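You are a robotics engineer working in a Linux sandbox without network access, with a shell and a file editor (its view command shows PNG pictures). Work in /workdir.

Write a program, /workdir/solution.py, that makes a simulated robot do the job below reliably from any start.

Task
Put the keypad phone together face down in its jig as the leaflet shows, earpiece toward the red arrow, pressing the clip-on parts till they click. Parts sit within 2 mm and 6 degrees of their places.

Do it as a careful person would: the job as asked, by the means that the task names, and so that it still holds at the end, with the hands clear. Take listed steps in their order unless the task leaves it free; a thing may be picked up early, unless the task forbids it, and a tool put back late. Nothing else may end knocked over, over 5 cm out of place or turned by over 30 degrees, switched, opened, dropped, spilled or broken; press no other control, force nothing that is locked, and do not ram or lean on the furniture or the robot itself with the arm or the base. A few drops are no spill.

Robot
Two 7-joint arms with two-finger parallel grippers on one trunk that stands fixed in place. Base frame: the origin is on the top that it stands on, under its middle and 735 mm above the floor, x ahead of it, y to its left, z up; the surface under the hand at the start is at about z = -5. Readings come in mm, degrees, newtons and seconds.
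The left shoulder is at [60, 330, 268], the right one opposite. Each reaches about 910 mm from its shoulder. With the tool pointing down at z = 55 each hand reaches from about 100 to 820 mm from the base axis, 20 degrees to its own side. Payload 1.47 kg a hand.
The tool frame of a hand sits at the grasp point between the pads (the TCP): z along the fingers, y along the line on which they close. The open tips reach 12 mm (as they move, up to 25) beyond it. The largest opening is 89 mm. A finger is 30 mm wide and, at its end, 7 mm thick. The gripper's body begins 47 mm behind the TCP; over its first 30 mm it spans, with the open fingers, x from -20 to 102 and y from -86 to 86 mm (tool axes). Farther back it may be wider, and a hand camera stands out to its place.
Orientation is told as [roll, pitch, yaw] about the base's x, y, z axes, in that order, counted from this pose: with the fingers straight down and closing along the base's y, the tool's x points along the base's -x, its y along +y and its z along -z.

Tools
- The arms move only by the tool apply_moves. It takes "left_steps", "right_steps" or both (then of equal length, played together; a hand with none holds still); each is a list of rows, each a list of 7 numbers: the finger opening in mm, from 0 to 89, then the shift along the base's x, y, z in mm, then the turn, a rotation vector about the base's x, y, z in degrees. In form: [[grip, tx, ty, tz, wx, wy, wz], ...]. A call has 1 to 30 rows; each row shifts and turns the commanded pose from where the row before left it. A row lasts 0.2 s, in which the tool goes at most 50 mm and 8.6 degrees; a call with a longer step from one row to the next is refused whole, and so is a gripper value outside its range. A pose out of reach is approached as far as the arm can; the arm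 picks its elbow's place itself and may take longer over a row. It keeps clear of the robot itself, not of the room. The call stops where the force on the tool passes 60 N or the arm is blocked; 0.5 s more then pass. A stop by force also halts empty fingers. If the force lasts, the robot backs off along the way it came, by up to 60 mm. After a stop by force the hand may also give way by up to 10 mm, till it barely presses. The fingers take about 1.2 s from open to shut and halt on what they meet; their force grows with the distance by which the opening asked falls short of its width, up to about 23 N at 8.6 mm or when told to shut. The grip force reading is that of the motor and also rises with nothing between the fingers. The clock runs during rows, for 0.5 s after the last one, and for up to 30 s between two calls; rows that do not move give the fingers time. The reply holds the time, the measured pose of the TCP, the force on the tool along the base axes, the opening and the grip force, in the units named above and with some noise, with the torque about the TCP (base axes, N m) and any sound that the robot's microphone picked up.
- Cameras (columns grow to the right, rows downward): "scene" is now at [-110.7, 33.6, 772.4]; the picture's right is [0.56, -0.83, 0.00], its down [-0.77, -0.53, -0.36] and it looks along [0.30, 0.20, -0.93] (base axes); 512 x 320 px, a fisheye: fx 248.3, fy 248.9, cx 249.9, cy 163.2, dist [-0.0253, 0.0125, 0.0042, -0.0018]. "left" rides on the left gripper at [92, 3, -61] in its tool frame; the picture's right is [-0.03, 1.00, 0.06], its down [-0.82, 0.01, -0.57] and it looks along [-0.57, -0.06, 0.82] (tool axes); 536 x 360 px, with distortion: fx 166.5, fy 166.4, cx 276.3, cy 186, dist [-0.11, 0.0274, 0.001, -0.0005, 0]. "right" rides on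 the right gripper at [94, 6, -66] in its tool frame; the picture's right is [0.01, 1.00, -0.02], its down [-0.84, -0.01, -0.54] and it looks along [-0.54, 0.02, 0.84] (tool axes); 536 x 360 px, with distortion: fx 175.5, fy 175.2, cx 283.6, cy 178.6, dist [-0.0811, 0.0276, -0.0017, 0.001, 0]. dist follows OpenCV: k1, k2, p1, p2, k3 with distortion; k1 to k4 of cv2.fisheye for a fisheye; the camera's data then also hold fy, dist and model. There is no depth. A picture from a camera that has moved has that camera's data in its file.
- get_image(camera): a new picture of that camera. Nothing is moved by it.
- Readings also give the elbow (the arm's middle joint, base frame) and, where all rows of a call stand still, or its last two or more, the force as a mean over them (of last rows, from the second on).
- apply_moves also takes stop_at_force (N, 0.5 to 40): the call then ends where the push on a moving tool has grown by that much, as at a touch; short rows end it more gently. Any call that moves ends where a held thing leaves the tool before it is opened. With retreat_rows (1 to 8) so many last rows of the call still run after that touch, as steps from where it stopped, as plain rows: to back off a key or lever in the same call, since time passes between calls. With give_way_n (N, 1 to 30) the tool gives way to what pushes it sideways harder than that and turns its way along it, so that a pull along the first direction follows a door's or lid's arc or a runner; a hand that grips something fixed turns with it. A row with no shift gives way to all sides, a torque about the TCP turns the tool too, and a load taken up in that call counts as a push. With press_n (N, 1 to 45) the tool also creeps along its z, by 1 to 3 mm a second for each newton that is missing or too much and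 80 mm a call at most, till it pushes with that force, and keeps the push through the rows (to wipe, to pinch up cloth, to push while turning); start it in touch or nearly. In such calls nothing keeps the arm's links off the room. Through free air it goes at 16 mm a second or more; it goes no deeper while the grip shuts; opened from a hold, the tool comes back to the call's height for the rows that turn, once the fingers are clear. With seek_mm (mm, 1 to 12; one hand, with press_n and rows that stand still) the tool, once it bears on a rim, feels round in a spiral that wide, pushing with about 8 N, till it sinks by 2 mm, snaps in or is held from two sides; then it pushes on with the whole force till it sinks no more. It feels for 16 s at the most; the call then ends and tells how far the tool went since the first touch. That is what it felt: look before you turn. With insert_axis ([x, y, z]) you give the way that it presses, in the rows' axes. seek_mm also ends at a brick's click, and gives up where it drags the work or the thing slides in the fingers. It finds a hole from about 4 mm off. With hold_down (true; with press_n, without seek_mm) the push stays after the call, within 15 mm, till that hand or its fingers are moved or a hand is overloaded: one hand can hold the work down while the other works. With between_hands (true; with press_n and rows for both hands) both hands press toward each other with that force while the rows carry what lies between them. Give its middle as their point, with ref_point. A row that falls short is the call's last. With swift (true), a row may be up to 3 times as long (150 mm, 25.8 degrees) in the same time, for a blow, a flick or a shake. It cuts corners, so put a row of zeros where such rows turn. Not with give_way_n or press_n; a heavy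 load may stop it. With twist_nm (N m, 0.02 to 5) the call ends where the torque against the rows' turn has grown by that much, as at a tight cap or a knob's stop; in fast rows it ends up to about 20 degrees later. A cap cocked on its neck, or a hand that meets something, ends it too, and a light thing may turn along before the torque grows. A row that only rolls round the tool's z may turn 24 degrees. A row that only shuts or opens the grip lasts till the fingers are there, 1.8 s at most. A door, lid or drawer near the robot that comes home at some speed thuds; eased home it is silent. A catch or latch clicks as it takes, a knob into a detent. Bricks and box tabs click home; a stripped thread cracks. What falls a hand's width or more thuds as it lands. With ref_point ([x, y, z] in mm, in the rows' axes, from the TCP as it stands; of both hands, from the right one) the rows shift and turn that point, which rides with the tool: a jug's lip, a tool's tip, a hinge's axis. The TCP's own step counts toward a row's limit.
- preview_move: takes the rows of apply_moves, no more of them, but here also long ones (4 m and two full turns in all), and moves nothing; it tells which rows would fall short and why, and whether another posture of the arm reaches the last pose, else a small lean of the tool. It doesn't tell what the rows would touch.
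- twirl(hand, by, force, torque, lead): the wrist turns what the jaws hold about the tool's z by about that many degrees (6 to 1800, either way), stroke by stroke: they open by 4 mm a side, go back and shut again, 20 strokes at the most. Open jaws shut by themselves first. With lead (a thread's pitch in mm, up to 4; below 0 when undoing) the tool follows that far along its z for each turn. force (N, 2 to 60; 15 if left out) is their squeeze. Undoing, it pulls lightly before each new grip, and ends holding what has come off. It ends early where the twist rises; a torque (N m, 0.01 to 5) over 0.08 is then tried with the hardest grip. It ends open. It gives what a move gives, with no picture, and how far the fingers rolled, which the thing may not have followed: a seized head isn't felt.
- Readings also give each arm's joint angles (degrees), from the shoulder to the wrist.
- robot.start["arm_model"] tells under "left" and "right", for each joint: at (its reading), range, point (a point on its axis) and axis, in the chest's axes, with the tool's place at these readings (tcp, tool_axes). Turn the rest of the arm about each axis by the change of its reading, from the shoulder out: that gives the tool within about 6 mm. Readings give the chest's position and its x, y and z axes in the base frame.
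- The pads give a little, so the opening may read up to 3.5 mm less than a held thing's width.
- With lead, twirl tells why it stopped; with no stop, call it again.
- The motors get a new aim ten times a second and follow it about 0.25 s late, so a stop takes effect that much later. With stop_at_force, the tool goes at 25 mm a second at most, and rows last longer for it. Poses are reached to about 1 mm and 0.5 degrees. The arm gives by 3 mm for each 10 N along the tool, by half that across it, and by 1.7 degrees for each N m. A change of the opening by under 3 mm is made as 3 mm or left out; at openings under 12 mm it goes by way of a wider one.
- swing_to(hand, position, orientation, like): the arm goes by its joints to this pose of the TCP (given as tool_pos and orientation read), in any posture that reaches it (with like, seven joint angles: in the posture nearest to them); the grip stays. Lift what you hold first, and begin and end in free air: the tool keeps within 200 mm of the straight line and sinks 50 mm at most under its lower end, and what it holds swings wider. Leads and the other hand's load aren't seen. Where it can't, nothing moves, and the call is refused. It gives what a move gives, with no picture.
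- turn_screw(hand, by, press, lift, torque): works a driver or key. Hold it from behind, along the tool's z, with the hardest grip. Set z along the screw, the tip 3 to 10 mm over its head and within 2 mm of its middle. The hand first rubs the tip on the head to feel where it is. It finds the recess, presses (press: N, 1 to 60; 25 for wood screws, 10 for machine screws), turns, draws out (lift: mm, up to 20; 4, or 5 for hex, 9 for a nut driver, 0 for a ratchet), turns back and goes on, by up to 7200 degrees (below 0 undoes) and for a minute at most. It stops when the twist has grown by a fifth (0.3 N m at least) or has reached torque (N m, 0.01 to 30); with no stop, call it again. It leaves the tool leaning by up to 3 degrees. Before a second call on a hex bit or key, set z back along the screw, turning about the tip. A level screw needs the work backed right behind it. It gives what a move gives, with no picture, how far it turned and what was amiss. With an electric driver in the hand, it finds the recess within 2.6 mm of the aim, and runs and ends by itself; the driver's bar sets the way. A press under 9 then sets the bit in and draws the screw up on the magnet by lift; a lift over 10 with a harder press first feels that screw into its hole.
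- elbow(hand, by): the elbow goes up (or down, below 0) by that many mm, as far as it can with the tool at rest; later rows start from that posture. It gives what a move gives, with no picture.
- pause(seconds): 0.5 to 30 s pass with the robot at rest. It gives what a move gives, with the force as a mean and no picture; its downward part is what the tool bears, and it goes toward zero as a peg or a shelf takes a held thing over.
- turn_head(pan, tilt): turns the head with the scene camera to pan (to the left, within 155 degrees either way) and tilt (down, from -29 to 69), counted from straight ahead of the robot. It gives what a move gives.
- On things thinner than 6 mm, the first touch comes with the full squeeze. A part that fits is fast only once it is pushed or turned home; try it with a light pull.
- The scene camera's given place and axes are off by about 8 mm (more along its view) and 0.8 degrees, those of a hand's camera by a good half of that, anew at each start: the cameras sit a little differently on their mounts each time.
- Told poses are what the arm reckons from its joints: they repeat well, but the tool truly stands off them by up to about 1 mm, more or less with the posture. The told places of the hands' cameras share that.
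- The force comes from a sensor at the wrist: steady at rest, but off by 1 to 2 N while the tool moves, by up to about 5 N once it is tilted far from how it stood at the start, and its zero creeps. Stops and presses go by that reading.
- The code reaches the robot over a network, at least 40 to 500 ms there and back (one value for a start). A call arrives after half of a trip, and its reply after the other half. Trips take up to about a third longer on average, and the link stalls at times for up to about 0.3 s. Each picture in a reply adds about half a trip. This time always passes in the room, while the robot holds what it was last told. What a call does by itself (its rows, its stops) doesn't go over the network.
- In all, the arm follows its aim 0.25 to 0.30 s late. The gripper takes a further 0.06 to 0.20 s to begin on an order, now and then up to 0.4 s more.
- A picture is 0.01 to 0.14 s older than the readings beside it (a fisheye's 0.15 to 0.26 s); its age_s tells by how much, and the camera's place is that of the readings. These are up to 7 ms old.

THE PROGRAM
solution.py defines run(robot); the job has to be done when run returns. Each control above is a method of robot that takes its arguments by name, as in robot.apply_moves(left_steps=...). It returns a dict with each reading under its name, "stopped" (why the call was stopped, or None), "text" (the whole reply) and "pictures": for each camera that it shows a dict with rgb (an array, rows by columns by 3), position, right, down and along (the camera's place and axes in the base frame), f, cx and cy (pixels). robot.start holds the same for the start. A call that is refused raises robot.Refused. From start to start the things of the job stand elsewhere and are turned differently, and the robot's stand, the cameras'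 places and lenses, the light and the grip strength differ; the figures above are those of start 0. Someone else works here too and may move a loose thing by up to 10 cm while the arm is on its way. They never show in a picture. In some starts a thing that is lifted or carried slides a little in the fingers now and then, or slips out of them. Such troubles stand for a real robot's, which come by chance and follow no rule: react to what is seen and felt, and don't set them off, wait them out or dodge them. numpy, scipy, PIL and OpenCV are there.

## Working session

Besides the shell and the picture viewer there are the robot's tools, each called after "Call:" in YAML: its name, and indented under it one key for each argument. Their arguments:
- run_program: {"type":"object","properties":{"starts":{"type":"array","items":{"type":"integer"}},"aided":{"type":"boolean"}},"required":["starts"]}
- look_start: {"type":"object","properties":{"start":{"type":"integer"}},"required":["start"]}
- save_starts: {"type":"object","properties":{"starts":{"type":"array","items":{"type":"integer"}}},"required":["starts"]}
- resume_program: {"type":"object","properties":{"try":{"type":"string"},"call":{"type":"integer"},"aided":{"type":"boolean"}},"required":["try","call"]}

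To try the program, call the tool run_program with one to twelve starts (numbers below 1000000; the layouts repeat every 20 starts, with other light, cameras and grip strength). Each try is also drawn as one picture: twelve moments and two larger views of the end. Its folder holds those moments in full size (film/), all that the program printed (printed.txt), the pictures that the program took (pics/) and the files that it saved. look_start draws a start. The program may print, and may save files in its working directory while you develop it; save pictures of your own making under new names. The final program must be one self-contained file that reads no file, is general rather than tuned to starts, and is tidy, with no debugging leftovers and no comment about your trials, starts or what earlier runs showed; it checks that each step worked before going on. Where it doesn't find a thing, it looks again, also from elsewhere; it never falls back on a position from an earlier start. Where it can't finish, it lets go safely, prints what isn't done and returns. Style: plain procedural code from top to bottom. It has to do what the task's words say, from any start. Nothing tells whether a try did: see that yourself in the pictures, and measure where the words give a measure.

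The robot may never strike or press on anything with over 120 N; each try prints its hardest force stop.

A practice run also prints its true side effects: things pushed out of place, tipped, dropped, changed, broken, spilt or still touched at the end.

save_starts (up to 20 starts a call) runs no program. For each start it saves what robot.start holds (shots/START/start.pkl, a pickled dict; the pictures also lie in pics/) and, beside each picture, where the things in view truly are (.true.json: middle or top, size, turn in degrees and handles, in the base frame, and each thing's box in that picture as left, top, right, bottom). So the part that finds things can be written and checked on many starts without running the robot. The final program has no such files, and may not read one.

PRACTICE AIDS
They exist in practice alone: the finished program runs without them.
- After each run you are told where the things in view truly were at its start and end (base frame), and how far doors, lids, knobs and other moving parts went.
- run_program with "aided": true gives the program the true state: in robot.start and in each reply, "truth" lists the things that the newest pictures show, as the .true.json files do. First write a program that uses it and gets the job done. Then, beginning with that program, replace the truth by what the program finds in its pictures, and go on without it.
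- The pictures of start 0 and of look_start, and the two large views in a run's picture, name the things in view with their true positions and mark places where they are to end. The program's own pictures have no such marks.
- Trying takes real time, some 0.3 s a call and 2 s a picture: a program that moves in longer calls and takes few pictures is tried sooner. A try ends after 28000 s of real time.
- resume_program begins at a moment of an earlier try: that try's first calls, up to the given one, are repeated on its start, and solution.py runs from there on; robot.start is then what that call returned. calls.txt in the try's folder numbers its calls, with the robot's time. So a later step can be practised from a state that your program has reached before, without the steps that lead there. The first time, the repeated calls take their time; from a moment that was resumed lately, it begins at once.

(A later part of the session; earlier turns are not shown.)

```bash
cd /workdir && wc -l src/* dev/*.py && cat src/a_head.py src/b_shapes.py src/c_geom.py src/c_table.py
```

```text
    7 src/a_head.py
  113 src/b_shapes.py
  104 src/c_geom.py
   31 src/c_table.py
  160 src/d_fit.py
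   79 src/e_search.py
  131 src/f_motion.py
  109 src/g_look.py
   87 src/h_find.py
  155 src/i_job.py
   29 src/z_run.py
   35 dev/base.py
   45 dev/cal0.py
   44 dev/debug.py
   66 dev/dims.py
   18 dev/e1.py
   32 dev/e2.py
   27 dev/e3.py
   39 dev/e4.py
   54 dev/e5.py
   22 dev/e6.py
   26 dev/geo.py
   37 dev/lib.py
   15 dev/mont.py
   24 dev/orth.py
    5 dev/res.py
   14 dev/t1.py
    8 dev/t2.py
    6 dev/t3.py
   21 dev/tab.py
   19 dev/tab2.py
 1562 total
"""Assemble the keypad phone face down in its jig, in the order of the leaflet."""
import cv2
import numpy as np
from scipy import fft
from scipy.spatial import cKDTree
from scipy.spatial.transform import Rotation


# ---------------------------------------------------------------- shapes of the parts
# A part's frame: x across the phone, y toward the earpiece, z up from the part's foot (mm).

COLOURS = {
    "board": (118, 120, 123), "metal": (185, 185, 185), "white": (210, 207, 195), "grey": (168, 168, 168),
    "band": (185, 185, 175), "case": (62, 62, 66), "ridge": (68, 68, 72), "black": (38, 38, 38), "hole": (35, 35, 35),
    "red": (170, 40, 52), "green": (45, 130, 58), "circuit": (40, 88, 50), "orange": (200, 85, 35),
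    "amber": (180, 110, 35), "gold": (195, 150, 55), "yellow": (190, 150, 35), "blue": (45, 80, 160),
}
PAINTS = list(COLOURS)
OWN = 3 * len(PAINTS)
WALL_SHADE = 0.6
PALETTE = np.array([np.multiply(colour, shade) for colour in 2 * list(COLOURS.values())
                    for shade in (1, WALL_SHADE, WALL_SHADE)], np.float32)


def outline(width, length, radius=0.0, x=0.0, y=0.0):
    """Counter-clockwise rounded rectangle, in short pieces so that a lens may bend its sides."""
    corners = []
    for quarter, (sx, sy) in enumerate([(1, 1), (-1, 1), (-1, -1), (1, -1)]):
        for angle in np.radians(90 * quarter + np.linspace(0, 90, 7 if radius else 1)):
            corners.append((x + sx * (width / 2 - radius) + radius * np.cos(angle),
                            y + sy * (length / 2 - radius) + radius * np.sin(angle)))
    corners = np.array(corners)
    return np.concatenate([np.linspace(a, b, int(np.ceil(np.linalg.norm(b - a) / 8 - 1e-6)), endpoint=False)
                           for a, b in zip(corners, np.roll(corners, -1, 0))])


def circle(radius, x=0.0, y=0.0):
    return outline(2 * radius, 2 * radius, radius, x, y)


def solid(colour, foot, top, *rings, holes=()):
    """Upright prisms over the rings; with foot == top they are flat prints."""
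    rings = [*rings, *(hole[::-1] for hole in holes)]
    ends = np.cumsum([len(ring) for ring in rings])
    following = np.concatenate([np.roll(indices, -1) for indices in np.split(np.arange(ends[-1]), ends[:-1])])
    return {"paint": PAINTS.index(colour), "foot": foot, "top": top,
            "points": np.concatenate(rings), "following": following, "breaks": ends[:-1]}


def edge_points(shape):
    """Points along the edges of a shape, 2 mm apart at most."""
    points = [(*(a + (b - a) * share), z)
              for part in shape for a, b in zip(part["points"], part["points"][part["following"]])
              for share in np.arange(0, 1, 2 / np.linalg.norm(b - a)) for z in {part["foot"], part["top"]}]
    return np.array(points)


def jig_corner(sx, sy):
    ring = np.array([(28.6, 46.2), (33.7, 46.2), (33.7, 57), (33.7, 68.7), (23, 68.7), (12.2, 68.7),
                     (12.2, 63.6), (28.6, 63.6)]) * (sx, sy)
    return ring[::sx * sy]


PLATE, PEDESTAL = 16, 8
POSTS = [(-19, 55.7), (19, 55.7), (0, -56.5)]
SHAPES = {
    "jig": [
        solid("metal", 0, PLATE, outline(102.8, 170.8, 5.7)),
        solid("red", 16.2, 16.2, np.array([(-7.8, 73.1), (7.8, 73.1), (0, 83.1)])),
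        solid("white", 16, 19, *(jig_corner(sx, sy) for sx in (-1, 1) for sy in (-1, 1)))],
    "front shell": [
        solid("case", 0, 2, outline(56, 126, 5),
              holes=[outline(43, 35, y=28.1), outline(40, 33, y=-33.5), circle(8, y=-4),
                     outline(10, 9, x=-17.5, y=-4), outline(10, 9, x=17.5, y=-4)]),
        solid("ridge", 2, 4, outline(56, 126, 5), outline(19.8, 10.8, y=55),
              holes=[outline(52, 122, 3), outline(17.2, 8.2, y=55)]),
        solid("ridge", 2, 10.5, *(circle(1.7, *post) for post in POSTS))],
    "red call key": [solid("red", 0, 2.4, outline(9, 8, 1)), solid("red", 2.4, 7.7, outline(13, 12, 1))],
    "green call key": [solid("green", 0, 2.4, outline(9, 8, 1)), solid("green", 2.4, 7.7, outline(13, 12, 1))],
    "round menu key": [
        solid("grey", 0, 2.4, circle(7.5)), solid("grey", 2.4, 7.7, circle(9.5)), solid("black", 7.9, 7.9, circle(2))],
    "keypad": [
        solid("white", 0, 2.4, outline(39, 32, 1)),
        solid("white", 2.4, 7.7, outline(46, 38, 1)),
        solid("black", 7.9, 7.9, *(circle(1.6, 12.6 * i, 3.8 * j) for i in (-1, 0, 1) for j in (-3, -1, 1, 3))),
        solid("blue", 7.9, 7.9, outline(40, 2.5, y=16.75))],
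    "display": [
        solid("black", 0, 2.4, outline(42, 34)),
        solid("metal", 2.4, 7.7, outline(45.8, 39.8, 0.5)),
        solid("band", 7.9, 7.9, outline(42, 10, y=13)),
        solid("amber", 7.9, 7.9, outline(18, 14.4, y=-12.2))],
    "earpiece": [solid("black", 0, 5.3, outline(16, 7, 0.8)), solid("gold", 5.6, 5.6, outline(12.3, 5))],
    "circuit board": [
        solid("circuit", 0, 1.6, outline(50, 120, 3), holes=[circle(2.5, *post) for post in POSTS]),
        solid("metal", 1.6, 3.2, outline(36, 48, y=2.1)),
        solid("white", 1.6, 3.6, outline(15.8, 15.8, y=45.2), outline(33.8, 17.8, y=-42),
              holes=[outline(13, 13, y=45.2), outline(31, 15, y=-42)])],
    "ringer speaker": [
        solid("black", 0, 5.3, outline(29.8, 13.8, 0.8)), solid("metal", 5.6, 5.6, outline(24.3, 10, 4.2))],
    "camera": [
        solid("black", 0, 5.4, outline(12, 12, 0.6)), solid("metal", 5.4, 6, circle(4.3)),
        solid("hole", 6.1, 6.1, circle(2.9))],
    "rear frame": [
        solid("case", 0, 7.8, outline(56, 126, 5)),
        solid("gold", 8.1, 8.1, *(outline(2.5, 4.5, x=x, y=28.2) for x in (-4, 0, 4))),
        solid("ridge", 7.8, 10.8, *(outline(1.5, 9, x=x, y=y) for x in (-20.3, 20.3) for y in (-22.9, 27.1))),
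        solid("ridge", 7.8, 13.2, outline(51, 28.9, 3, y=46.05), outline(51, 33.1, 3, y=-43.95)),
        solid("hole", 13.25, 13.25, circle(4.8, y=45.2), outline(22, 7, y=-42))],
    "battery": [
        solid("black", 0, 6, outline(38, 58, 1.3)),
        solid("white", 6.2, 6.2, outline(30.3, 29.4, y=-7.2)),
        solid("yellow", 6.2, 6.2, outline(36.4, 5.3, y=20.8)),
        solid("gold", 6.2, 6.2, *(outline(2.7, 3.7, x=x, y=26.5) for x in (-4, 0, 4)))],
    "back cover": [
        solid("orange", 0, 8, outline(56, 126, 5)),
        solid("hole", 8.05, 8.05, circle(5, y=45.2)),
        solid("black", 8.2, 8.2, *(outline(1.2, 10, x=3 * i, y=-42) for i in range(-3, 4)))],
}
EDGES = {name: edge_points(shape) for name, shape in SHAPES.items()}
SIZES = {name: points.max(0) * (2, 2, 1) for name, points in EDGES.items()}

# ---------------------------------------------------------------- poses and projection

def pose(position=(0, 0, 0), turn=(0, 0, 0)):
    """4 x 4 pose from a position and a rotation vector in degrees."""
    matrix = np.eye(4)
    matrix[:3, :3] = Rotation.from_rotvec(turn, degrees=True).as_matrix()
    matrix[:3, 3] = position
    return matrix


def level_pose(position, yaw):
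    return pose(position, (0, 0, yaw))


def moved(frame, step):
    """The frame after a shift and a turn (six numbers) along its own axes."""
    return frame @ pose(step[:3], step[3:])


def between(frame, other):
    """The six numbers that move the frame to the other one."""
    step = np.linalg.solve(frame, other)
    return np.r_[step[:3, 3], Rotation.from_matrix(step[:3, :3]).as_rotvec(degrees=True)]


def placed(frame, points):
    return np.asarray(points, float) @ frame[:3, :3].T + frame[:3, 3]


def at_height(points, z):
    return np.column_stack([points, np.broadcast_to(z, len(points))])


def wrapped(angle):
    return (angle + 180) % 360 - 180


def yaw_of(frame):
    return np.degrees(np.arctan2(-frame[0, 1], frame[1, 1]))


def tilt_of(frame):
    return np.degrees(np.arccos(min(1.0, abs(frame[2, 2]))))


def middle_of(name, frame):
    return placed(frame, (0, 0, SIZES[name][2] / 2))


def lens(view, points):
    """Pixels of points given in the camera's frame."""
    depth = np.maximum(points[..., 2], 0.3 * np.hypot(points[..., 0], points[..., 1]) + 1e-6)
    x, y, k = points[..., 0] / depth, points[..., 1] / depth, view["dist"]
    r2 = x * x + y * y
    if view["model"] == "fisheye":
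        angle = np.arctan(np.sqrt(r2))
        gain = angle * np.polyval([*k[3::-1], 1], angle ** 2) / np.sqrt(r2 + 1e-12)
        u, v = x * gain, y * gain
    else:
        edge = np.minimum(r2, 1.7 * (view["cx"] ** 2 + view["cy"] ** 2) / view["f"] ** 2)
        gain = np.polyval([k[4], k[1], k[0], 1], edge)
        u = x * gain + 2 * k[2] * x * y + k[3] * (r2 + 2 * x * x)
        v = y * gain + k[2] * (r2 + 2 * y * y) + 2 * k[3] * x * y
    return np.stack([view["f"] * u + view["cx"], view["fy"] * v + view["cy"]], -1)


def project(view, points):
    """Pixels of points given in the base frame."""
    return lens(view, (points - view["pose"][:3, 3]) @ view["pose"][:3, :3])


def draw(things, to_pixels, eye, size):
    """Face labels of (name, pose) things seen from the eye.

    A label is 3 * paint, + 1 or 2 on side walls, + OWN on the last thing. Walls are cut into slices,
    and slices and lids are painted from the lowest up, so that the nearer ones hide the farther.
    """
    layers = []
    for index, (name, frame) in enumerate(things):
        sight = placed(np.linalg.inv(frame), eye)
        level = middle_of(name, frame)[2] + abs(SIZES[name][2] / 2 - sight[2])
        for part in SHAPES[name]:
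            label = 3 * part["paint"] + OWN * (index == len(things) - 1)
            cuts = np.linspace(part["foot"], part["top"], 1 + int(np.ceil((part["top"] - part["foot"]) / 2.5)))
            ring, following = part["points"], part["following"]
            pixels = to_pixels(placed(frame, np.stack([at_height(ring, z) for z in cuts])))
            pixels = np.round(pixels * 16).astype(np.int32)
            side, line = ring[following] - ring, sight[:2] - ring
            facing = side[:, 1] * line[:, 0] > side[:, 0] * line[:, 1]
            across = np.abs(side[:, 0]) > np.abs(side[:, 1])
            for lower, upper, z in zip(pixels, pixels[1:], (cuts[1:] + cuts[:-1]) / 2):
                walls = np.stack([upper, upper[following], lower[following], lower], 1)
                layers.append((level - abs(z - sight[2]), walls[facing & across], label + 1))
                layers.append((level - abs(z - sight[2]), walls[facing & ~across], label + 2))
            if not part["foot"] <= sight[2] <= part["top"]:
                end = -1 if sight[2] > part["top"] else 0
                if end or len(cuts) > 1:
                    layers.append((level - abs(cuts[end] - sight[2]), np.split(pixels[end], part["breaks"]), label))
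    labels = np.zeros(size[::-1], np.uint8)
    for _, polygons, label in sorted(layers, key=lambda layer: layer[0]):
        if len(polygons):
            cv2.fillPoly(labels, polygons, label, shift=4)
    return labels


# ---------------------------------------------------------------- the steps of the leaflet

def fitting(host, seat, depth, tips, jaws=(90, 270), repeats=360, shift=0.0, slack=6.0, squeeze=None, press=None):
    """How a part goes in.

    host, seat: the part that guides it, and its place over the jig's plate; depth: how far it sinks in.
    tips, shift: how far above its foot and ahead of its middle the fingers take it; jaws: their yaws.
    repeats: the turn after which it looks the same; slack: how much the fingers may open at the seat.
    squeeze: how much a soft part may be narrowed; press: the force that its clips may take.
    """
    return {"host": host, "seat": pose(np.add(seat, (0, 0, PLATE))), "depth": depth, "tips": tips, "jaws": jaws,
            "repeats": repeats, "shift": shift, "slack": slack, "squeeze": squeeze, "press": press}


STEPS = {
    "front shell": fitting("jig", (0, 0, 0), 3, 0.7),
    "red call key": fitting("front shell", (-17.5, -4, 0), 2, 4.4, jaws=(0, 180), repeats=180),
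    "green call key": fitting("front shell", (17.5, -4, 0), 2, 4.4, jaws=(0, 180), repeats=180),
    "round menu key": fitting("front shell", (0, -4, 0), 2, 2.8, jaws=(0, 180), repeats=30),
    "keypad": fitting("front shell", (0, -33.5, 0), 2, 4.4, squeeze=1.5),
    "display": fitting("front shell", (0, 28.1, 0), 2, 4.4),
    "earpiece": fitting("front shell", (0, 55, 2), 2, 2.4, jaws=(90,), repeats=180, shift=9.5, slack=3),
    "circuit board": fitting("front shell", (0, 0, 7.7), 3, -2),
    "ringer speaker": fitting("circuit board", (0, -42, 9.3), 2, 2.4, repeats=180),
    "camera": fitting("circuit board", (0, 45.2, 9.3), 2, 2.4, repeats=90),
    "rear frame": fitting("front shell", (0, 0, 4), 5, 0.5, press=48),
    "battery": fitting("rear frame", (0, 2.1, 11.7), 5.4, 1),
    "back cover": fitting("rear frame", (0, 0, 11.7), 5.4, 0.5, press=48),
}
```

```bash
cd /workdir && cat src/d_fit.py src/e_search.py src/f_motion.py
```

```text
# ---------------------------------------------------------------- fitting a shape to pictures

TILE = 4


def coverage(view, things, low, size, shrink):
    """The faces that things show in a window of the picture, and how much of each pixel they fill."""
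    fine = int(np.clip(np.sqrt(5e5 / size.prod()), 3, 8))
    labels = draw(things, lambda points: (project(view, points) - low + 0.5) * fine / shrink - 0.5,
                  view["pose"][:3, 3], size * fine)
    faces = np.flatnonzero(np.bincount(labels[::3, ::3].ravel()))
    blur = np.hypot(view["blur"] / shrink, 0.6)
    shares = [cv2.resize(cv2.compare(labels, int(face), cv2.CMP_EQ), size, interpolation=cv2.INTER_AREA)
              for face in faces]
    return faces, np.stack([cv2.GaussianBlur(share / np.float32(255), (0, 0), blur) for share in shares])


def edge_tiles(view, name, frame, around, shrink):
    """Small tiles along the edges of a part: their pixels and the faces that should show in them."""
    pixels = project(view, placed(frame, EDGES[name]))
    low = np.maximum(pixels.min(0).astype(int) - 2 * TILE * shrink, 0)
    size = (np.minimum(pixels.max(0).astype(int) + 3 * TILE * shrink, view["clear"].shape[::-1]) - low) // shrink
    if size.min() < 4 * TILE:
        return None
    faces, shares = coverage(view, [*around, (name, frame)], low, size, shrink)
    window = np.s_[low[1]:low[1] + size[1] * shrink, low[0]:low[0] + size[0] * shrink]
    rgb, clear = (cv2.resize(view[key][window].astype(np.float32), size, interpolation=cv2.INTER_AREA)
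                  for key in ("rgb", "clear"))
    own = shares[faces >= OWN]
    mixed = (1 - (own ** 2).sum(0) - (1 - own.sum(0)) ** 2) * (clear > 0.99)

    rim, cell = TILE + 1, int(np.clip(np.sqrt(size.prod()) / 22, 3, 7))
    nx, ny = (size - 2 * rim) // cell
    cells = mixed[rim:rim + ny * cell, rim:rim + nx * cell].reshape(ny, cell, nx, cell).swapaxes(1, 2)
    row, column = np.nonzero(cells.max((2, 3)) > 0.4)
    if len(row) < 3:
        return None
    best = cells[row, column].reshape(len(row), -1).argmax(1)
    row, column = row * cell + best // cell + rim, column * cell + best % cell + rim

    dy, dx = np.mgrid[-TILE:TILE + 1, -TILE:TILE + 1].reshape(2, -1)
    y, x = row[:, None] + dy, column[:, None] + dx
    weight = ((clear[y, x] > 0.99) * np.exp(-(dx ** 2 + dy ** 2) / (2 * TILE ** 2)))[..., None].astype(np.float32)
    chief = np.argsort(-shares[:, y[:, ::2], x[:, ::2]].sum(2), axis=0)[:7].T
    steps = np.arange(-rim, rim + 1)
    blocks = shares[chief[:, None, None], (row[:, None] + steps)[..., None, None],
                    (column[:, None] + steps)[:, None, :, None]]
    inner, across, down = (block.reshape(len(row), len(dx), -1) for block in (
        blocks[:, 1:-1, 1:-1], (blocks[:, 1:-1, 2:] - blocks[:, 1:-1, :-2]) / 2,
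        (blocks[:, 2:, 1:-1] - blocks[:, :-2, 1:-1]) / 2))
    is_own = (faces[chief] >= OWN)[:, None]
    behind = inner * ~is_own / ((inner * ~is_own).sum(2, keepdims=True) + 1e-4)
    slopes = [(behind * (slope * is_own).sum(2, keepdims=True) - slope * is_own) * weight for slope in (across, down)]

    distances = np.linalg.norm(placed(frame, EDGES[name]) - view["pose"][:3, 3], axis=1)
    centres = low + (np.column_stack([column, row]) + 0.5) * shrink - 0.5
    nearest = cKDTree(at_height(pixels, np.sqrt(distances - distances.min()))).query(at_height(centres, 0))[1]
    return {"faces": faces[chief], "weight": weight, "shares": inner * weight, "slopes": slopes,
            "rgb": cv2.GaussianBlur(rgb, (0, 0), 0.6)[y, x] * weight, "points": EDGES[name][nearest]}


def face_colours(tiles):
    """For the faces of each tile, the colours that explain all tiles best; walls are darker than tops."""
    paints = np.unique(tiles["faces"] // 3)
    tie = (tiles["faces"][..., None] // 3 == paints) * np.where(tiles["faces"] % 3, WALL_SHADE, 1)[..., None]
    mix, rgb = (tiles["shares"] @ tie.astype(np.float32)).reshape(-1, len(paints)), tiles["rgb"].reshape(-1, 3)
    usual = PALETTE[3 * paints] * rgb.sum(0) / (mix @ PALETTE[3 * paints]).sum(0)
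    return (tie @ np.linalg.solve(mix.T @ mix + np.eye(len(paints)), mix.T @ rgb + usual)).astype(np.float32)


def tones(rgb):
    """Brightness and two hues, on a scale where a change of the light only adds a constant."""
    return np.log(rgb + np.float32(25)) @ np.array([[1, 2, 1], [1, -2, 1], [1, 0, -2]], np.float32) / 3


def likeness(tiles):
    """How much the tiles look like the drawn part: about 0.8 where it is, under 0.5 where it isn't."""
    weight = tiles["weight"]
    seen, drawn = (tones(rgb / (weight + 1e-6)) for rgb in (tiles["rgb"], tiles["shares"] @ PALETTE[tiles["faces"]]))
    weight = weight ** 2 / (weight ** 2).sum(1, keepdims=True)
    seen, drawn = (values - (values * weight).sum(1, keepdims=True) for values in (seen, drawn))
    contrast, found = (np.sqrt((values ** 2 * weight).sum((1, 2))) + 1e-4 for values in (drawn, seen))
    match = (seen * drawn * weight).sum((1, 2)) / contrast / np.maximum(found, 0.4 * contrast)
    return np.average(match, weights=np.minimum(contrast, 0.3) ** 2)


def edge_marks(view, name, frame, around=(), shrink=1):
    """Compare the drawn part with the picture, tile by tile.

    Each tile has colours of its own, so shade and glare do little harm. It yields a point of the
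    part, the pixel where that point is seen, and a 2 x 2 weight (the inverse of its uncertainty).
    """
    tiles = edge_tiles(view, name, frame, around, shrink)
    if tiles is None:
        return None
    shares, rgb, count = tiles["shares"], tiles["rgb"], len(tiles["rgb"])
    usual = face_colours(tiles)
    stiffness = np.eye(usual.shape[1], dtype=np.float32) * (32 / (np.abs(usual).max(2, keepdims=True) + 24)) ** 2
    solver = np.linalg.inv(shares.swapaxes(1, 2) @ shares + stiffness) @ shares.swapaxes(1, 2)
    colours = usual + solver @ (rgb - shares @ usual)
    rest = (rgb - shares @ colours).reshape(count, -1, 1)
    slopes = [slope @ colours for slope in tiles["slopes"]]
    free = np.stack([(slope - shares @ (solver @ slope)).reshape(count, -1) for slope in slopes], 2)
    slopes = np.stack([slope.reshape(count, -1) for slope in slopes], 1)

    firmness, area = slopes @ free, 3 * (tiles["weight"] ** 2).sum(1, keepdims=True)
    damping = 0.02 * np.trace(firmness, axis1=1, axis2=2)[:, None, None] + (rest ** 2).sum(1, keepdims=True) / area + 1
    shift = np.linalg.solve(firmness + damping * np.eye(2), slopes @ rest)
    noise = ((rest - free @ shift) ** 2).sum(1) / area[:, 0] + 1
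    values, axes = np.linalg.eigh(firmness)
    values = np.maximum(values - 0.05 * values[:, 1:], 1e-6) / (20 * noise)
    sureness = np.sqrt(values / (1 + 0.12 ** 2 * values)) / shrink
    return {"view": view, "points": tiles["points"], "weights": sureness[..., None] * axes.swapaxes(1, 2),
            "pixels": project(view, placed(frame, tiles["points"])) + shrink * shift[..., 0],
            "noise": np.log(noise).mean()}


def mark_errors(marks, frame, view=None):
    offsets = project(view or marks["view"], placed(frame, marks["points"])) - marks["pixels"]
    return (marks["weights"] @ offsets[..., None])[..., 0]


def robust_step(errors_at, start, leeway):
    """Parameters near zero (within the leeway) that make most of the errors small, and their spread."""
    values, prior = np.array(start, float), np.diag(1 / np.square(leeway))
    errors = errors_at(values)
    slopes = np.stack([(errors_at(values + 0.01 * axis) - errors) / 0.01 for axis in np.eye(len(values))], 2)
    step = np.zeros(len(values))
    for _ in range(8):
        size = np.linalg.norm(errors + slopes @ step, axis=1)
        trust = 1 / (1 + (size / max(1.5, 1.5 * np.median(size))) ** 2)
        weighted = (slopes * trust[:, None, None]).reshape(-1, len(values)).T
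        firmness = weighted @ slopes.reshape(-1, len(values)) + prior
        step = -np.linalg.solve(firmness, weighted @ errors.ravel() + prior @ values)
    return values + step, np.sqrt(np.diag(np.linalg.inv(firmness)))


def fit(views, name, guess, leeway, around=(), stages=(2, 2, 1, 1, 1, 1, 1)):
    """The pose, within about the leeway (mm, degrees) of the guess, at which the part meets the pictures."""
    pivot = level_pose(middle_of(name, guess), yaw_of(guess))
    inside, step = np.linalg.solve(pivot, guess), np.zeros(6)
    for shrink in stages:
        marks = [edge_marks(view, name, moved(pivot, step) @ inside, around, shrink) for view in views]
        marks = [mark for mark in marks if mark]
        if not marks:
            continue
        last = step
        step, _ = robust_step(lambda s: np.concatenate([mark_errors(mark, moved(pivot, s) @ inside) for mark in marks]),
                              step, leeway)
        if shrink == 1 and np.abs((step - last) * (1, 1, 1, *[SIZES[name].max() / 115] * 3)).max() < 0.04:
            break
    return moved(pivot, step) @ inside


def agreement(views, name, frame, around=(), shrink=1):
    """The mean likeness of a part over the views that show it."""
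    tiles = [edge_tiles(view, name, frame, around, shrink) for view in views]
    return np.mean([likeness(tile) for tile in tiles if tile] or [0])


# ---------------------------------------------------------------- searching pictures for a part

def plan_view(view, centre, cells, pitch):
    """Tones of a level square around the centre as a picture shows it, and where it does show it."""
    fine = 3 if pitch > 1.5 else 2
    steps = ((np.arange(cells * fine) + 0.5) / fine - cells / 2) * pitch
    pixels = project(view, centre + np.dstack([*np.meshgrid(steps, steps), np.zeros((len(steps),) * 2)]))
    layers = np.dstack([view["rgb"], view["clear"]]).astype(np.float32)
    layers = cv2.remap(layers, pixels.astype(np.float32), None, cv2.INTER_LINEAR)
    layers = cv2.resize(layers, (cells, cells), interpolation=cv2.INTER_AREA)
    return tones(layers[..., :3]), layers[..., 3] > 0.99


def template(view, name, frame, centre, cells, pitch):
    """Tones of a part as plan_view would show it, and the patch that is worth comparing."""
    eye = view["pose"][:3, 3]

    def to_cells(points):
        spots = eye + (points - eye) * (centre[2] - eye[2]) / (points[..., 2:] - eye[2])
        return ((spots - centre)[..., :2] / pitch + cells / 2) * 3 - 0.5

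    labels = draw([(name, frame)], to_cells, eye, (3 * cells,) * 2)
    blur = np.hypot(view["blur"], 0.5) * np.linalg.norm(centre - eye) / view["f"] / pitch
    rgb = cv2.GaussianBlur(cv2.resize(PALETTE[labels], (cells, cells), interpolation=cv2.INTER_AREA), (0, 0), blur)
    margin = cv2.getStructuringElement(cv2.MORPH_ELLIPSE, (2 * round(2 + 2 / pitch) + 1,) * 2)
    return tones(rgb), cv2.dilate(labels[1::3, 1::3], margin) > 0


def spectra(values, shown, cells):
    layers = np.dstack([values, (values ** 2).sum(2), np.ones(shown.shape, np.float32)]) * shown[..., None]
    return fft.rfft2(np.moveaxis(layers, 2, 0), (cells, cells))


def match_map(picture, drawn, patch, cells):
    """For each shift of the template, how much of the picture it explains, and whether enough is in view."""
    model = spectra(drawn, patch, cells).conj()
    valid = cells - len(patch) + 1
    sums = fft.irfft2(np.stack([picture[4] * model[4], (picture[:3] * model[:3]).sum(0), picture[3] * model[4],
                                picture[4] * model[3], *(picture[:3] * model[4]), *(picture[4] * model[:3])]),
                      (cells, cells))[:, :valid, :valid]
    area, seen, expected = np.maximum(sums[0], 1), sums[4:7], sums[7:]
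    shared = sums[1] - (seen * expected).sum(0) / area
    seen_spread = np.maximum(sums[2] - (seen ** 2).sum(0) / area, 1e-3)
    drawn_spread = np.maximum(sums[3] - (expected ** 2).sum(0) / area, 1e-3)
    ratio = np.sqrt(seen_spread / drawn_spread)
    score = shared / np.sqrt(seen_spread * drawn_spread) * np.minimum(1, np.minimum(ratio / 0.6, 3 / ratio))
    return score, area > 0.7 * patch.sum()


def search(views, name, spot, radius, floors, turns, count=3):
    """The best distinct (score, pose) pairs of a part near a spot, on one of the floors, in one of the turns."""
    length = np.linalg.norm(SIZES[name])
    pitch = np.clip(max(length / 55, radius / 70), 0.7, 3)
    small = int(1.25 * length / pitch) + 10
    cells = fft.next_fast_len(small + int(2 * radius / pitch), real=True)
    pictures, found = {}, []
    for turn in turns:
        body = placed(turn, EDGES[name])
        rise = 2 * round(np.ptp(body[:, 2]) * 0.4)
        frame = pose(np.r_[spot[:2], floors[0]] - np.r_[middle_of(name, turn)[:2], body[:, 2].min()]) @ turn
        drawings = [template(view, name, frame, np.r_[spot[:2], floors[0] + rise], small, pitch) for view in views]
        for floor in floors:
            if floor + rise not in pictures:
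                pictures[floor + rise] = [spectra(*plan_view(view, np.r_[spot[:2], floor + rise], cells, pitch), cells)
                                          for view in views]
            scores, shown = np.stack([match_map(picture, *drawing, cells)
                                      for picture, drawing in zip(pictures[floor + rise], drawings)], 1)
            scores = (scores * shown).sum(0) / (0.85 * shown.sum(0) + 0.15 * len(views))
            row, column = np.unravel_index(scores.argmax(), scores.shape)
            shift = (np.array([column, row]) - (cells - small) / 2) * pitch
            found.append((scores.max(), pose((*shift, floor - floors[0])) @ frame))
    best = []
    for score, frame in sorted(found, key=lambda pair: -pair[0]):
        steps = [between(other, frame) for _, other in best]
        if len(best) < count and all(np.linalg.norm(step / (12, 12, 30, 40, 40, 40)) > 1 for step in steps):
            best.append((score, frame))
    return best


# ---------------------------------------------------------------- moving the arms
# A hand's frame lies at its TCP and has the base's axes while roll, pitch and yaw are zero:
# the fingers hang along -z and close along y, and the camera stands toward -x.

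SIDES = {"left": 1, "right": -1}
SHOULDERS = {hand: np.array([60, 330 * side]) for hand, side in SIDES.items()}
NEAREST, FARTHEST = 228, 740
TABLE_Z = -5
ROW_TIME = 0.2
GIVE = np.array([0.15, 0.15, 0.3])


class Trouble(Exception):
    """A step did not go as planned."""


def tip_reach(opening):
    """How far the finger tips reach beyond the TCP; they swing on 55 mm links."""
    return np.sqrt(55 ** 2 - (opening / 2 - 9.04) ** 2) - 30.04


def hand_pose(cell, hand):
    turn = Rotation.from_euler("xyz", cell["reading"][f"{hand}_orientation"], degrees=True)
    return pose(cell["reading"][f"{hand}_tool_pos"], turn.as_rotvec(degrees=True))


def force_on(cell, hand):
    return np.array(cell["reading"][f"{hand}_force"])


def opening_of(cell, hand):
    return cell["reading"][f"{hand}_grip_width"]


def reach_of(hand, point):
    return np.linalg.norm(point[:2] - SHOULDERS[hand])


def bearing_of(hand, point):
    return np.degrees(np.arctan2(*(point[:2] - SHOULDERS[hand])[::-1]))


def twist_of(hand, frame):
    """The wrist's turn from the middle of its range, which ends near 175 degrees either way."""
    return wrapped(yaw_of(frame) - bearing_of(hand, frame[:3, 3]) - 180)


def path_to(cell, hand, start, goal, speed):
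    """Poses, a row apart, along the straight line to the goal; the wrist turns the way it has room to."""
    turn = wrapped(yaw_of(goal) - yaw_of(start))
    if abs(turn) > 20:
        joint = SIDES[hand] * cell["reading"][f"{hand}_joint angles"][6]
        turn = (twist_of(hand, goal) - joint - wrapped(twist_of(hand, start) - joint)
                + bearing_of(hand, goal[:3, 3]) - bearing_of(hand, start[:3, 3]))
    leans = [between(level_pose((0, 0, 0), yaw_of(frame)), frame)[3:] for frame in (start, goal)]
    shift, lean = goal[:3, 3] - start[:3, 3], leans[1] - leans[0]
    rows = max(np.linalg.norm(shift) / (speed * ROW_TIME), (abs(turn) + np.linalg.norm(lean)) / 8, 1)
    return [level_pose(start[:3, 3] + share * shift, yaw_of(start) + share * turn) @ pose(turn=leans[0] + share * lean)
            for share in np.linspace(0, 1, int(np.ceil(rows)) + 1)[1:]]


def follow(cell, hand, path, touch=None):
    """Play the poses as rows. With a touch force (N), stop at a touch and tell whether there was one."""
    options = {"stop_at_force": touch} if touch else {}
    for first in range(0, len(path), 30):
        poses = [cell["aim"][hand], *path[first:first + 30]]
        rows = [np.r_[cell["grip"][hand], b[:3, 3] - a[:3, 3],
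                      Rotation.from_matrix(b[:3, :3] @ a[:3, :3].T).as_rotvec(degrees=True)].tolist()
                for a, b in zip(poses, poses[1:])]
        reply = cell["reading"] = cell["robot"].apply_moves(**{f"{hand}_steps": rows}, **options)
        cell["clicks"] += "click" in reply["text"]
        reached = hand_pose(cell, hand)
        if reply["stopped"] and "as much as was asked" in reply["text"]:
            line = poses[-1][:3, 3] - poses[0][:3, 3]
            share = np.clip((reached[:3, 3] - poses[0][:3, 3]) @ line / (line @ line + 1e-9), 0, 1)
            cell["aim"][hand] = moved(poses[0], share * between(poses[0], poses[-1]))
            return True
        if reply["stopped"] or "out of reach" in reply["text"]:
            cell["aim"][hand] = reached
            raise Trouble(reply["stopped"] or f"the {hand} hand fell short of its aim")
        free = np.linalg.norm(force_on(cell, hand)) < 1.2
        cell["aim"][hand] = moved(poses[-1], 0.15 * free * between(poses[-1], reached))
    return False


def move(cell, hand, goal, speed=200, touch=None, rest=0):
    """Go straight to the goal at a speed in mm/s, and stand still there for so many rows."""
    return follow(cell, hand, path_to(cell, hand, cell["aim"][hand], goal, speed) + [goal] * rest, touch)


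def raised(frame, by):
    return pose((0, 0, by)) @ frame


def at_level(frame, z):
    return raised(frame, z - frame[2, 3])


def set_grip(cell, hand, opening):
    cell["grip"][hand] = float(np.clip(opening, 0, 89))
    move(cell, hand, cell["aim"][hand])


def hop(cell, hand, goal):
    """Take the empty hand to the goal over the top of everything on the bench."""
    start = cell["aim"][hand]
    safe = cell["floor"] + 45 + tip_reach(min(opening_of(cell, hand), cell["grip"][hand]))
    if start[2, 3] < safe - 3:
        move(cell, hand, at_level(start, safe), 60)
    move(cell, hand, at_level(goal, max(safe, goal[2, 3])), rest=2)
    if goal[2, 3] < safe:
        move(cell, hand, goal, 40, rest=1)


def park(cell, hand):
    """Take the hand up and to its own side, out of the other one's way."""
    side = SIDES[hand]
    if cell["aim"][hand][2, 3] < 170:
        hop(cell, hand, at_level(cell["aim"][hand], 170))
    move(cell, hand, level_pose((410, 70 + 330 * side, 330), 90 * side))


def use(cell, hand):
    """Let this hand work; the other one makes room first."""
    if cell["working"] not in (None, hand):
        park(cell, cell["working"])
    cell["working"], cell["floor"] = hand, cell["floors"].get(hand, cell["floor"])
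    if "jig" in cell["places"]:
        cell["places"]["jig"] = at_level(cell["places"]["jig"], cell["floor"])
```

```bash
cd /workdir && cat src/g_look.py src/h_find.py src/i_job.py src/z_run.py
```

```text
# ---------------------------------------------------------------- pictures and calibration

def finger_mask(view, hand, opening, margin):
    """The pixels of a hand camera that the gripper leaves free."""
    half, tip = opening / 2, -tip_reach(opening)
    boxes = [(15, half, half + 7.5, 0, 24), (16, half, half + 12.5, 20, 44), (19, half - 3, half + 22, 39, 62),
             (22, -1, 90, 58, 75)]
    mask = np.ones(view["rgb"].shape[:2], np.uint8)
    for width, inner, outer, low, high in boxes:
        for side in (-1, 1):
            corners = [(x * (width + margin), side * y, tip + z) for x in (-1, 1)
                       for y in (inner - margin, outer + margin) for z in (low - margin, high + margin)]
            cv2.fillConvexPoly(mask, cv2.convexHull(np.round(project(view, placed(hand, corners))).astype(np.int32)), 0)
    return cv2.erode(mask, np.ones((3, 3), np.uint8)) > 0


def take_view(cell, hand):
    """A picture from a hand's camera, with its place corrected by the calibration."""
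    picture = cell["robot"].get_image(camera=hand)["pictures"][hand]
    told = pose(picture["position"], Rotation.from_matrix(
        np.column_stack([picture["right"], picture["down"], picture["along"]])).as_rotvec(degrees=True))
    view = {key: picture[key] for key in ("rgb", "f", "fy", "cx", "cy", "dist", "model")}
    view.update(pose=moved(told, cell["mount"].get(hand, np.zeros(6))), blur=cell["blur"][hand])
    view["clear"] = finger_mask(view, hand_pose(cell, hand), opening_of(cell, hand), 0.3 if hand in cell["mount"] else 6)
    view.update(told=told, hand=hand, tool=hand_pose(cell, hand), opening=opening_of(cell, hand)); keep(view)  #D
    return view


def turns_about_z(step, span=360, base=np.eye(4)):
    return [level_pose((0, 0, 0), yaw) @ base for yaw in np.arange(-span / 2, span / 2, step)]


def find_jig(cell, hand):
    """Look for the jig from high up, from one place after another."""
    for x, y, yaw in [(340, 0, 90), (300, 0, 180), (340, 0, 270), (360, 150, 90), (360, -150, 270)]:
        hop(cell, hand, level_pose((x, y, 170), yaw * SIDES[hand] if y == 0 else yaw))
        view = take_view(cell, hand)
        guesses = search([view], "jig", np.array([x, y]), 160, [cell["floor"]], turns_about_z(4))
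        poses = [fit([view], "jig", guess, (9, 9, 12, 0.3, 0.3, 5), stages=(3, 3, 2, 2, 1, 1)) for _, guess in guesses]
        scores = [agreement([view], "jig", frame) for frame in poses]
        say("find_jig", np.array([g[0] for g in guesses]), np.array(scores), off("jig", poses[np.argmax(scores)]))  #D
        if max(scores) > 0.4:
            return poses[np.argmax(scores)]
    raise Trouble("the jig is nowhere to be seen")


def solve_mount(views, jigs, jig):
    """The camera's offset on its bracket and the jig's pose that make all views of the jig agree."""
    values = np.zeros(12)
    for repeat in range(4):
        marks = [edge_marks({**view, "pose": moved(view["pose"], values[:6])}, "jig",
                            moved(jig, values[6:]) if repeat else seen) for view, seen in zip(views, jigs)]
        for _ in range(2):
            values, _ = robust_step(lambda v: np.concatenate([
                mark_errors(mark, moved(jig, v[6:]), {**view, "pose": moved(view["pose"], v[:6])})
                for view, mark in zip(views, marks) if mark]), values, (9, 9, 15, 1, 1, 1, 20, 20, 0.001, 0.002, 0.002, 5))
    return values[:6], moved(jig, values[6:])


def calibrate(cell, hand):
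    """Feel the height of the jig, then learn from views all round it how the hand's camera really sits."""
    use(cell, hand)
    jig = find_jig(cell, hand)
    over = level_pose((*jig[:2, 3], cell["floor"] + 65), yaw_of(cell["aim"][hand]))
    cell["grip"][hand] = 20
    hop(cell, hand, over)
    if not move(cell, hand, raised(over, -45), 10, touch=3):
        raise Trouble("the jig isn't where it was seen")
    move(cell, hand, raised(cell["aim"][hand], 2), 10)
    move(cell, hand, raised(cell["aim"][hand], -5), 2.5, touch=2.5)
    cell["floor"] = cell["floors"][hand] = hand_pose(cell, hand)[2, 3] - tip_reach(opening_of(cell, hand)) - PLATE
    move(cell, hand, over, 60)
    cell["grip"][hand] = 89

    views, jigs = [], []
    for turn, ahead, height in [(90, 35, 70), (90, 45, 130), (180, 10, 70), (180, 40, 110), (270, 35, 70),
                                (270, 0, 110), (15, 10, 70)]:
        spot = level_pose((*jig[:2, 3], cell["floor"] + height), turn * SIDES[hand]) @ pose((ahead, 0, 0))
        hop(cell, hand, spot)
        view = take_view(cell, hand)
        guess = search([view], "jig", jig[:3, 3], 30, [jig[2, 3]], turns_about_z(2, 8, jig))[0][1]
        seen = fit([view], "jig", guess, (9, 9, 9, 0.5, 0.5, 3), stages=(4, 4, 3, 2, 2))
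        if agreement([view], "jig", seen, shrink=2) > 0.3:
            views.append(view)
            jigs.append(seen)
    if len(views) < 5:
        raise Trouble(f"the {hand} camera doesn't see the jig well enough")
    mount, jig = solve_mount(views, jigs, level_pose((*jig[:2, 3], cell["floor"]), yaw_of(jig)))
    views = [{**view, "pose": moved(view["pose"], mount)} for view in views]
    cell["mount"][hand], cell["places"]["jig"] = mount, level_pose(jig[:3, 3], yaw_of(jig))
    cell["blur"][hand] = min(np.arange(0.4, 1.7, 0.2), key=lambda blur: sum(
        edge_marks({**view, "blur": blur}, "jig", jig)["noise"] for view in views[1:4:2]))
    say("calibrated", hand, mount, "f", round(views[0]["f"]), "blur", round(cell["blur"][hand], 1), "jig", off("jig", jig), "floor", round(cell["floor"], 1))  #D
    say("   per view", *[between(jig, fit([v], "jig", jig, (3, 3, .001, .001, .001, 3), stages=(1, 1)))[[0, 1, 5]] for v in views])  #D


def sweep(cell, hand, outward):
    """Views of this hand's half of the bench."""
    use(cell, hand)
    views, cell["grip"][hand] = [], 89
    for aside in (100, 205, 310) if outward else (250, 145, 40):
        spot = placed(cell["bench"], (-SIDES[hand] * aside, 10, 125))
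        while reach_of(hand, spot) < NEAREST + 15:
            spot[0] += 5
        hop(cell, hand, level_pose(spot, yaw_of(cell["bench"]) + 90 + SIDES[hand] * (90 if outward else -90)))
        views.append(take_view(cell, hand))
    return views


# ---------------------------------------------------------------- finding the parts

LIKELY, SURE = 0.5, 0.7


def assembly(cell, without=None):
    """The jig and the parts that sit in it, as (name, pose) pairs."""
    return [(name, cell["places"]["jig"] @ frame) for name, frame in cell["seated"].items() if name != without]


def upright_turns(name):
    repeats = STEPS[name]["repeats"] if name in STEPS else 360
    return turns_about_z(repeats / np.ceil(repeats * np.linalg.norm(SIZES[name]) / 680), repeats)


def best_fit(views, name, guesses, leeway, around):
    """The best (agreement, pose) that the guesses lead to."""
    best = 0, None
    for _, guess in guesses:
        frame = fit(views, name, guess, leeway, around, (3, 2, 2, 1, 1, 1) if SIZES[name].max() > 50 else (2, 1, 1, 1, 1))
        best = max(best, (agreement(views, name, frame, around), frame), key=lambda pair: pair[0])
    return best


def scan(cell, views, name):
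    """The best (agreement, pose) of a part anywhere in the views."""
    floor, rough = cell["floor"] + PEDESTAL, []
    for view in views:
        eye, along = view["pose"][:3, 3], view["pose"][:3, 2]
        spot = eye + along * 0.7 * (floor - eye[2]) / along[2]
        rough += [(score, frame, view) for score, frame in search([view], name, spot, 150, [floor], upright_turns(name), 1)]
    found = []
    for _, frame, view in sorted(rough, key=lambda entry: -entry[0])[:4]:
        guesses = search([view], name, frame[:3, 3], SIZES[name].min() / 2, [floor], upright_turns(name), 2)
        found.append(best_fit([view], name, guesses, (4, 4, 2, 1, 1, 8), assembly(cell)))
        say("    ", name, round(_, 2), round(guesses[0][0], 2), round(found[-1][0], 2), found[-1][1] is not None and off(name, found[-1][1])) if DBG.get("verbose") else 0  #D
    return max(found, key=lambda pair: pair[0])


def survey(cell, views):
    """Note where each part lies; look again from the other side for those that aren't clear."""
    found = {name: scan(cell, views, name) for name in STEPS}
    unclear = [name for name in STEPS if found[name][0] < SURE]
    if unclear:
        views = [view for hand in hands_in_turn(cell) for view in sweep(cell, hand, False)]
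        for name in unclear:
            found[name] = max(found[name], scan(cell, views, name), key=lambda pair: pair[0])
    cell["places"].update({name: frame for name, (score, frame) in found.items() if score > LIKELY})
    say("survey", *[f"{n[:7]} {s:.2f}" + (f" {off(n, F)}" if F is not None and (np.abs(off(n, F)[:3]).max() > 4) else "") + "," for n, (s, F) in found.items()])  #D


def hands_in_turn(cell):
    return sorted(SIDES, key=lambda hand: hand != cell["working"])


def strain(cell, hand, frame):
    """How ill a pose suits a hand: from 100 on, it is out of reach or too close to the leaflet."""
    reach, twist = reach_of(hand, frame[:3, 3]), abs(twist_of(hand, frame))
    ahead = placed(np.linalg.solve(cell["bench"], frame), [(-115, 0, 0), (0, 90, 0), (0, -90, 0)])[:, 1].max()
    return (100 * (not NEAREST < reach < FARTHEST) + 100 * (ahead > 195) + 3 * max(twist - 140, 0)
            + reach / 50 + twist / 100)


def close_views(cell, hand, over, length):
    """A steep view and then a slanting one of what lies under a pose of the hand."""
    over = level_pose((*over[:2, 3], cell["floor"] + 58), yaw_of(over))
    beyond = 70 - length / 5
    spots = [over @ pose(shift) for shift in [(beyond, 0, 0), (25, 45, 0), (25, -45, 0), (0, 50, 0), (0, -50, 0)]]
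    cell["grip"][hand], views = 89, []
    for spot in (min(spots, key=lambda spot: strain(cell, hand, spot) // 100), over):
        hop(cell, hand, spot)
        views.append(take_view(cell, hand))
    return views


def locate(cell, hand, name, over):
    """The exact pose of a part that was last seen about under this pose of the hand, or None."""
    last = cell["places"][name]
    views = close_views(cell, hand, over, SIZES[name].max())
    guesses = search(views, name, middle_of(name, last), 12, cell["floor"] + np.array([0, PEDESTAL]), turns_about_z(3, 12, pose() @ level_pose((0, 0, 0), yaw_of(last))), 1)
    score, frame = best_fit(views, name, guesses, (4, 4, 4, 2, 2, 8), assembly(cell))
    say("locate", name, round(score, 2), off(name, frame), "foot", round(frame[2, 3] - cell["floor"], 2))  #D
    if score < LIKELY:
        return None
    return fit(views, name, level_pose((*frame[:2, 3], cell["floor"] + PEDESTAL), yaw_of(frame)), (2, 2, 0.1, 0.01, 0.01, 3), assembly(cell), (1, 1, 1))


# ---------------------------------------------------------------- taking and carrying

def width_across(name, jaws):
    return SIZES[name][0 if jaws % 180 else 1]


def grasp_on(name, jaws):
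    """The hand's pose in the frame of the part that it holds."""
    step = STEPS[name]
    return level_pose((0, step["shift"], step["tips"] + tip_reach(width_across(name, jaws))), jaws)


def choose_grasp(cell, name):
    """The hand, the jaws' yaw and the one of the part's like poses that suit both its place and its seat."""
    step = STEPS[name]
    seat = cell["places"]["jig"] @ step["seat"]
    options = [(hand, jaws, cell["places"][name] @ level_pose((0, 0, 0), turn))
               for hand in SIDES for jaws in step["jaws"] for turn in range(0, 360, step["repeats"])]
    return min(options, key=lambda option: (
        sum(strain(cell, option[0], frame @ grasp_on(name, option[1])) for frame in (option[2], seat))
        + 5 * (option[0] != cell["working"]) + abs(wrapped(2 * (yaw_of(option[2]) - yaw_of(seat)))) / 9))


def lower(cell, hand, goal, speed=12):
    """Lower the hand to the goal with care; after a touch it backs off a little. Tells how far short it is."""
    if move(cell, hand, goal, speed, touch=4):
        move(cell, hand, raised(cell["aim"][hand], 1), 10)
    return hand_pose(cell, hand)[2, 3] - goal[2, 3]


def settle(cell, hand, goal):
    """The arm comes to rest up to a millimetre off its aim, anew each time: bob till it is at the goal."""
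    for _ in range(6):
        if np.all(np.abs(between(goal, hand_pose(cell, hand))[:3]) < (0.6, 0.5, 0.3)):
            return
        follow(cell, hand, [raised(goal, 3), raised(goal, 1.5), goal, goal])


def pick(cell, name):
    """Take the part. Tells the hand and the part's pose in it."""
    step = STEPS[name]
    hand, jaws, cell["places"][name] = choose_grasp(cell, name)
    use(cell, hand)
    grasp, width = grasp_on(name, jaws), width_across(name, jaws)
    frame = locate(cell, hand, name, cell["places"][name] @ grasp)
    goal = frame @ grasp
    cell["grip"][hand] = width + 7
    hop(cell, hand, raised(goal, SIZES[name][2] + 8))
    if lower(cell, hand, goal) > 1.5:
        raise Trouble(f"the fingers met something beside the {name}")
    settle(cell, hand, goal)
    set_grip(cell, hand, width - step["squeeze"] if step["squeeze"] else 0)
    move(cell, hand, goal, rest=1)
    held = np.linalg.solve(hand_pose(cell, hand), frame)
    say("grip", hand, jaws, "opening", opening_of(cell, hand), cell["reading"][hand + "_finger_force"], between(frame @ grasp, hand_pose(cell, hand)), force_on(cell, hand))  #D
    held = pose((held[0, 3], 0, held[2, 3]), (0, 0, -jaws))
    return hand, held


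def carry(cell, hand, name, held, goal):
    """Bring the held part over the goal."""
    level = max(cell["floor"] + 26, *(frame[2, 3] + SIZES[other][2] + 4 for other, frame in assembly(cell)))
    level += tip_reach(opening_of(cell, hand)) + max(STEPS[name]["tips"], 0)
    move(cell, hand, at_level(cell["aim"][hand], level), 40)
    tag(name + " lifted"); take_view(cell, hand)  #D
    move(cell, hand, at_level(goal @ np.linalg.inv(held), level), 120)


# ---------------------------------------------------------------- putting a part in

def seat_of(cell, name):
    host = STEPS[name]["host"]
    host_seat = STEPS[host]["seat"] if host in STEPS else np.eye(4)
    return cell["places"]["jig"] @ cell["seated"][host] @ np.linalg.solve(host_seat, STEPS[name]["seat"])


def sight(cell, hand, name, held, first):
    """Measure in one picture the jig, the part that guides the held one, and how the held one sits in the hand."""
    view, tool, host = take_view(cell, hand), hand_pose(cell, hand), STEPS[name]["host"]
    load = [(name, tool @ held)]
    was = cell["places"]["jig"], held  #D
    jig = cell["places"]["jig"] = fit([view], "jig", cell["places"]["jig"], (3, 3, 0.001, 0.001, 0.001, 2),
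                                      assembly(cell, "jig") + load, (3, 2, 1, 1, 1) if first else (1, 1, 1))
    if host != "jig":
        cell["seated"][host] = np.linalg.solve(jig, fit([view], host, jig @ cell["seated"][host],
                                                        (0.03, 0.03, 0.001, 0.001, 0.001, 0.03), assembly(cell, host) + load, (1, 1, 1)))
    held = np.linalg.solve(tool, fit([view], name, tool @ held, (0.1, 0.1, 0.05, 0.2, 0.2, 0.05), assembly(cell), (1, 1, 1)))
    say("  sight jig", between(was[0], jig)[[0, 1, 5]], "host", between(STEPS[host]["seat"] if host != "jig" else np.eye(4), cell["seated"][host])[[0, 1, 5]], "held", between(was[1], held), round(agreement([view], name, tool @ held, assembly(cell)), 2)); DBG["views"][-1]["scene"] = assembly(cell) + [(name, tool @ held)]  #D
    return held


NUDGES = [(0, 0), (0, 0), (0.5, 0), (-0.5, 0), (0, 0.5), (0, -0.5), (0, 0), (1, 0), (-1, 0),
          (0.6, 0.6), (-0.6, -0.6), (0.6, -0.6), (-0.6, 0.6)]


def insert(cell, hand, name, held):
    """Dab the held part on its seat, a little elsewhere each time, till it sinks in."""
    depth = STEPS[name]["depth"]
    lower(cell, hand, raised(seat_of(cell, name) @ np.linalg.inv(held), depth + 3.5))
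    for count, nudge in enumerate(NUDGES):
        if count in (0, 1, 6):
            tag(name + " sight")  #D
            held = sight(cell, hand, name, held, count == 0)
        seat = seat_of(cell, name)
        goal = seat @ np.linalg.inv(held) @ pose((*nudge, 0))
        follow(cell, hand, [at_level(cell["aim"][hand], goal[2, 3] + depth + 3), raised(goal, depth + 3),
                            raised(goal, depth + 1.5)])
        touched = move(cell, hand, raised(goal, -2), 3, touch=2.5)
        at = between(seat, hand_pose(cell, hand) @ held)
        say("  dab", nudge, touched, at, force_on(cell, hand))  #D
        if at[2] < 0.45 * depth:
            return


def release(cell, hand, name):
    set_grip(cell, hand, opening_of(cell, hand) + STEPS[name]["slack"])
    move(cell, hand, raised(cell["aim"][hand], SIZES[name][2] + 8), 25)


def pat(cell, hand, name, spot, force):
    """Press on a spot of a seated part with the shut fingers. Tells how much higher it is than it should be."""
    yaw = min((90, 270) if name != "earpiece" else (0, 180), key=lambda yaw: abs(wrapped(yaw_of(seat_of(cell, name)) + yaw - yaw_of(cell["aim"][hand]))))
    goal = seat_of(cell, name) @ level_pose(np.add(spot, (0, 0, tip_reach(0))), yaw)
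    cell["grip"][hand] = 0
    hop(cell, hand, raised(goal, 10))
    set_grip(cell, hand, 0)
    move(cell, hand, raised(goal, -3), 5, touch=4)
    say("  pat", spot, between(goal, hand_pose(cell, hand))[:3], force_on(cell, hand))  #D
    while force_on(cell, hand)[2] < force - 4:
        move(cell, hand, raised(cell["aim"][hand], -1.5), 4)
        say("    press", between(goal, hand_pose(cell, hand))[:3], force_on(cell, hand), opening_of(cell, hand))  #D
        if cell["clicks"]:
            break
    move(cell, hand, raised(goal, 10), 15)


def mount_part(cell, name):
    snapshot(cell, name); tag(name); say("==", name)  #D
    hand, held = pick(cell, name)
    carry(cell, hand, name, held, seat_of(cell, name))
    insert(cell, hand, name, held)
    release(cell, hand, name)
    cell["grip"][hand] = 89
    hop(cell, hand, at_level(cell["aim"][hand] @ pose((35, 0, 0)), cell["floor"] + 70))
    tag(name + " placed")  #D
    view = take_view(cell, hand)
    jig = cell["places"]["jig"] = fit([view], "jig", cell["places"]["jig"], (3, 3, 0.001, 0.001, 0.001, 2),
                                      assembly(cell, "jig") + [(name, seat_of(cell, name))], (2, 1, 1, 1))
    frame = fit([view], name, seat_of(cell, name), (1, 1, 0.001, 0.001, 0.001, 2), assembly(cell), (2, 1, 1, 1))
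    say("  placed", between(seat_of(cell, name), frame), round(agreement([view], name, frame, assembly(cell)), 2), truth(name), off(name, frame)); DBG["views"][-1]["scene"] = assembly(cell) + [(name, frame)]  #D
    cell["clicks"] = 0
    pat(cell, hand, name, {"front shell": (0, -4, 2), "earpiece": (0, 1.5, 5.3), "rear frame": (0, 2, 7.8), "circuit board": (0, 2, 3.2)}.get(name, (0, 0, SIZES[name][2])), STEPS[name]["press"] or 0)
    cell["seated"][name] = np.linalg.solve(jig, frame)


def prepare(cell):
    for hand in SIDES:
        park(cell, hand)
    views = []
    for hand in ("right", "left"):
        tag("cal")  #D
        calibrate(cell, hand)
        cell.setdefault("bench", cell["places"]["jig"])
        tag("out")  #D
        views += sweep(cell, hand, True)
    survey(cell, views)


def run(robot):
    cell = {"robot": robot, "reading": robot.start, "grip": dict.fromkeys(SIDES, 89), "working": None, "clicks": 0,
            "mount": {}, "blur": dict.fromkeys(SIDES, 0.9), "floor": TABLE_Z + 8, "floors": {}, "places": {},
            "seated": {"jig": np.eye(4)}}
    cell["aim"] = {hand: hand_pose(cell, hand) for hand in SIDES}
    if resume(cell): return assemble(cell)  #D
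    prepare(cell)
    assemble(cell)


def assemble(cell):
    for name in STEPS:
        if name in cell["seated"]: continue  #D
        mount_part(cell, name)
```

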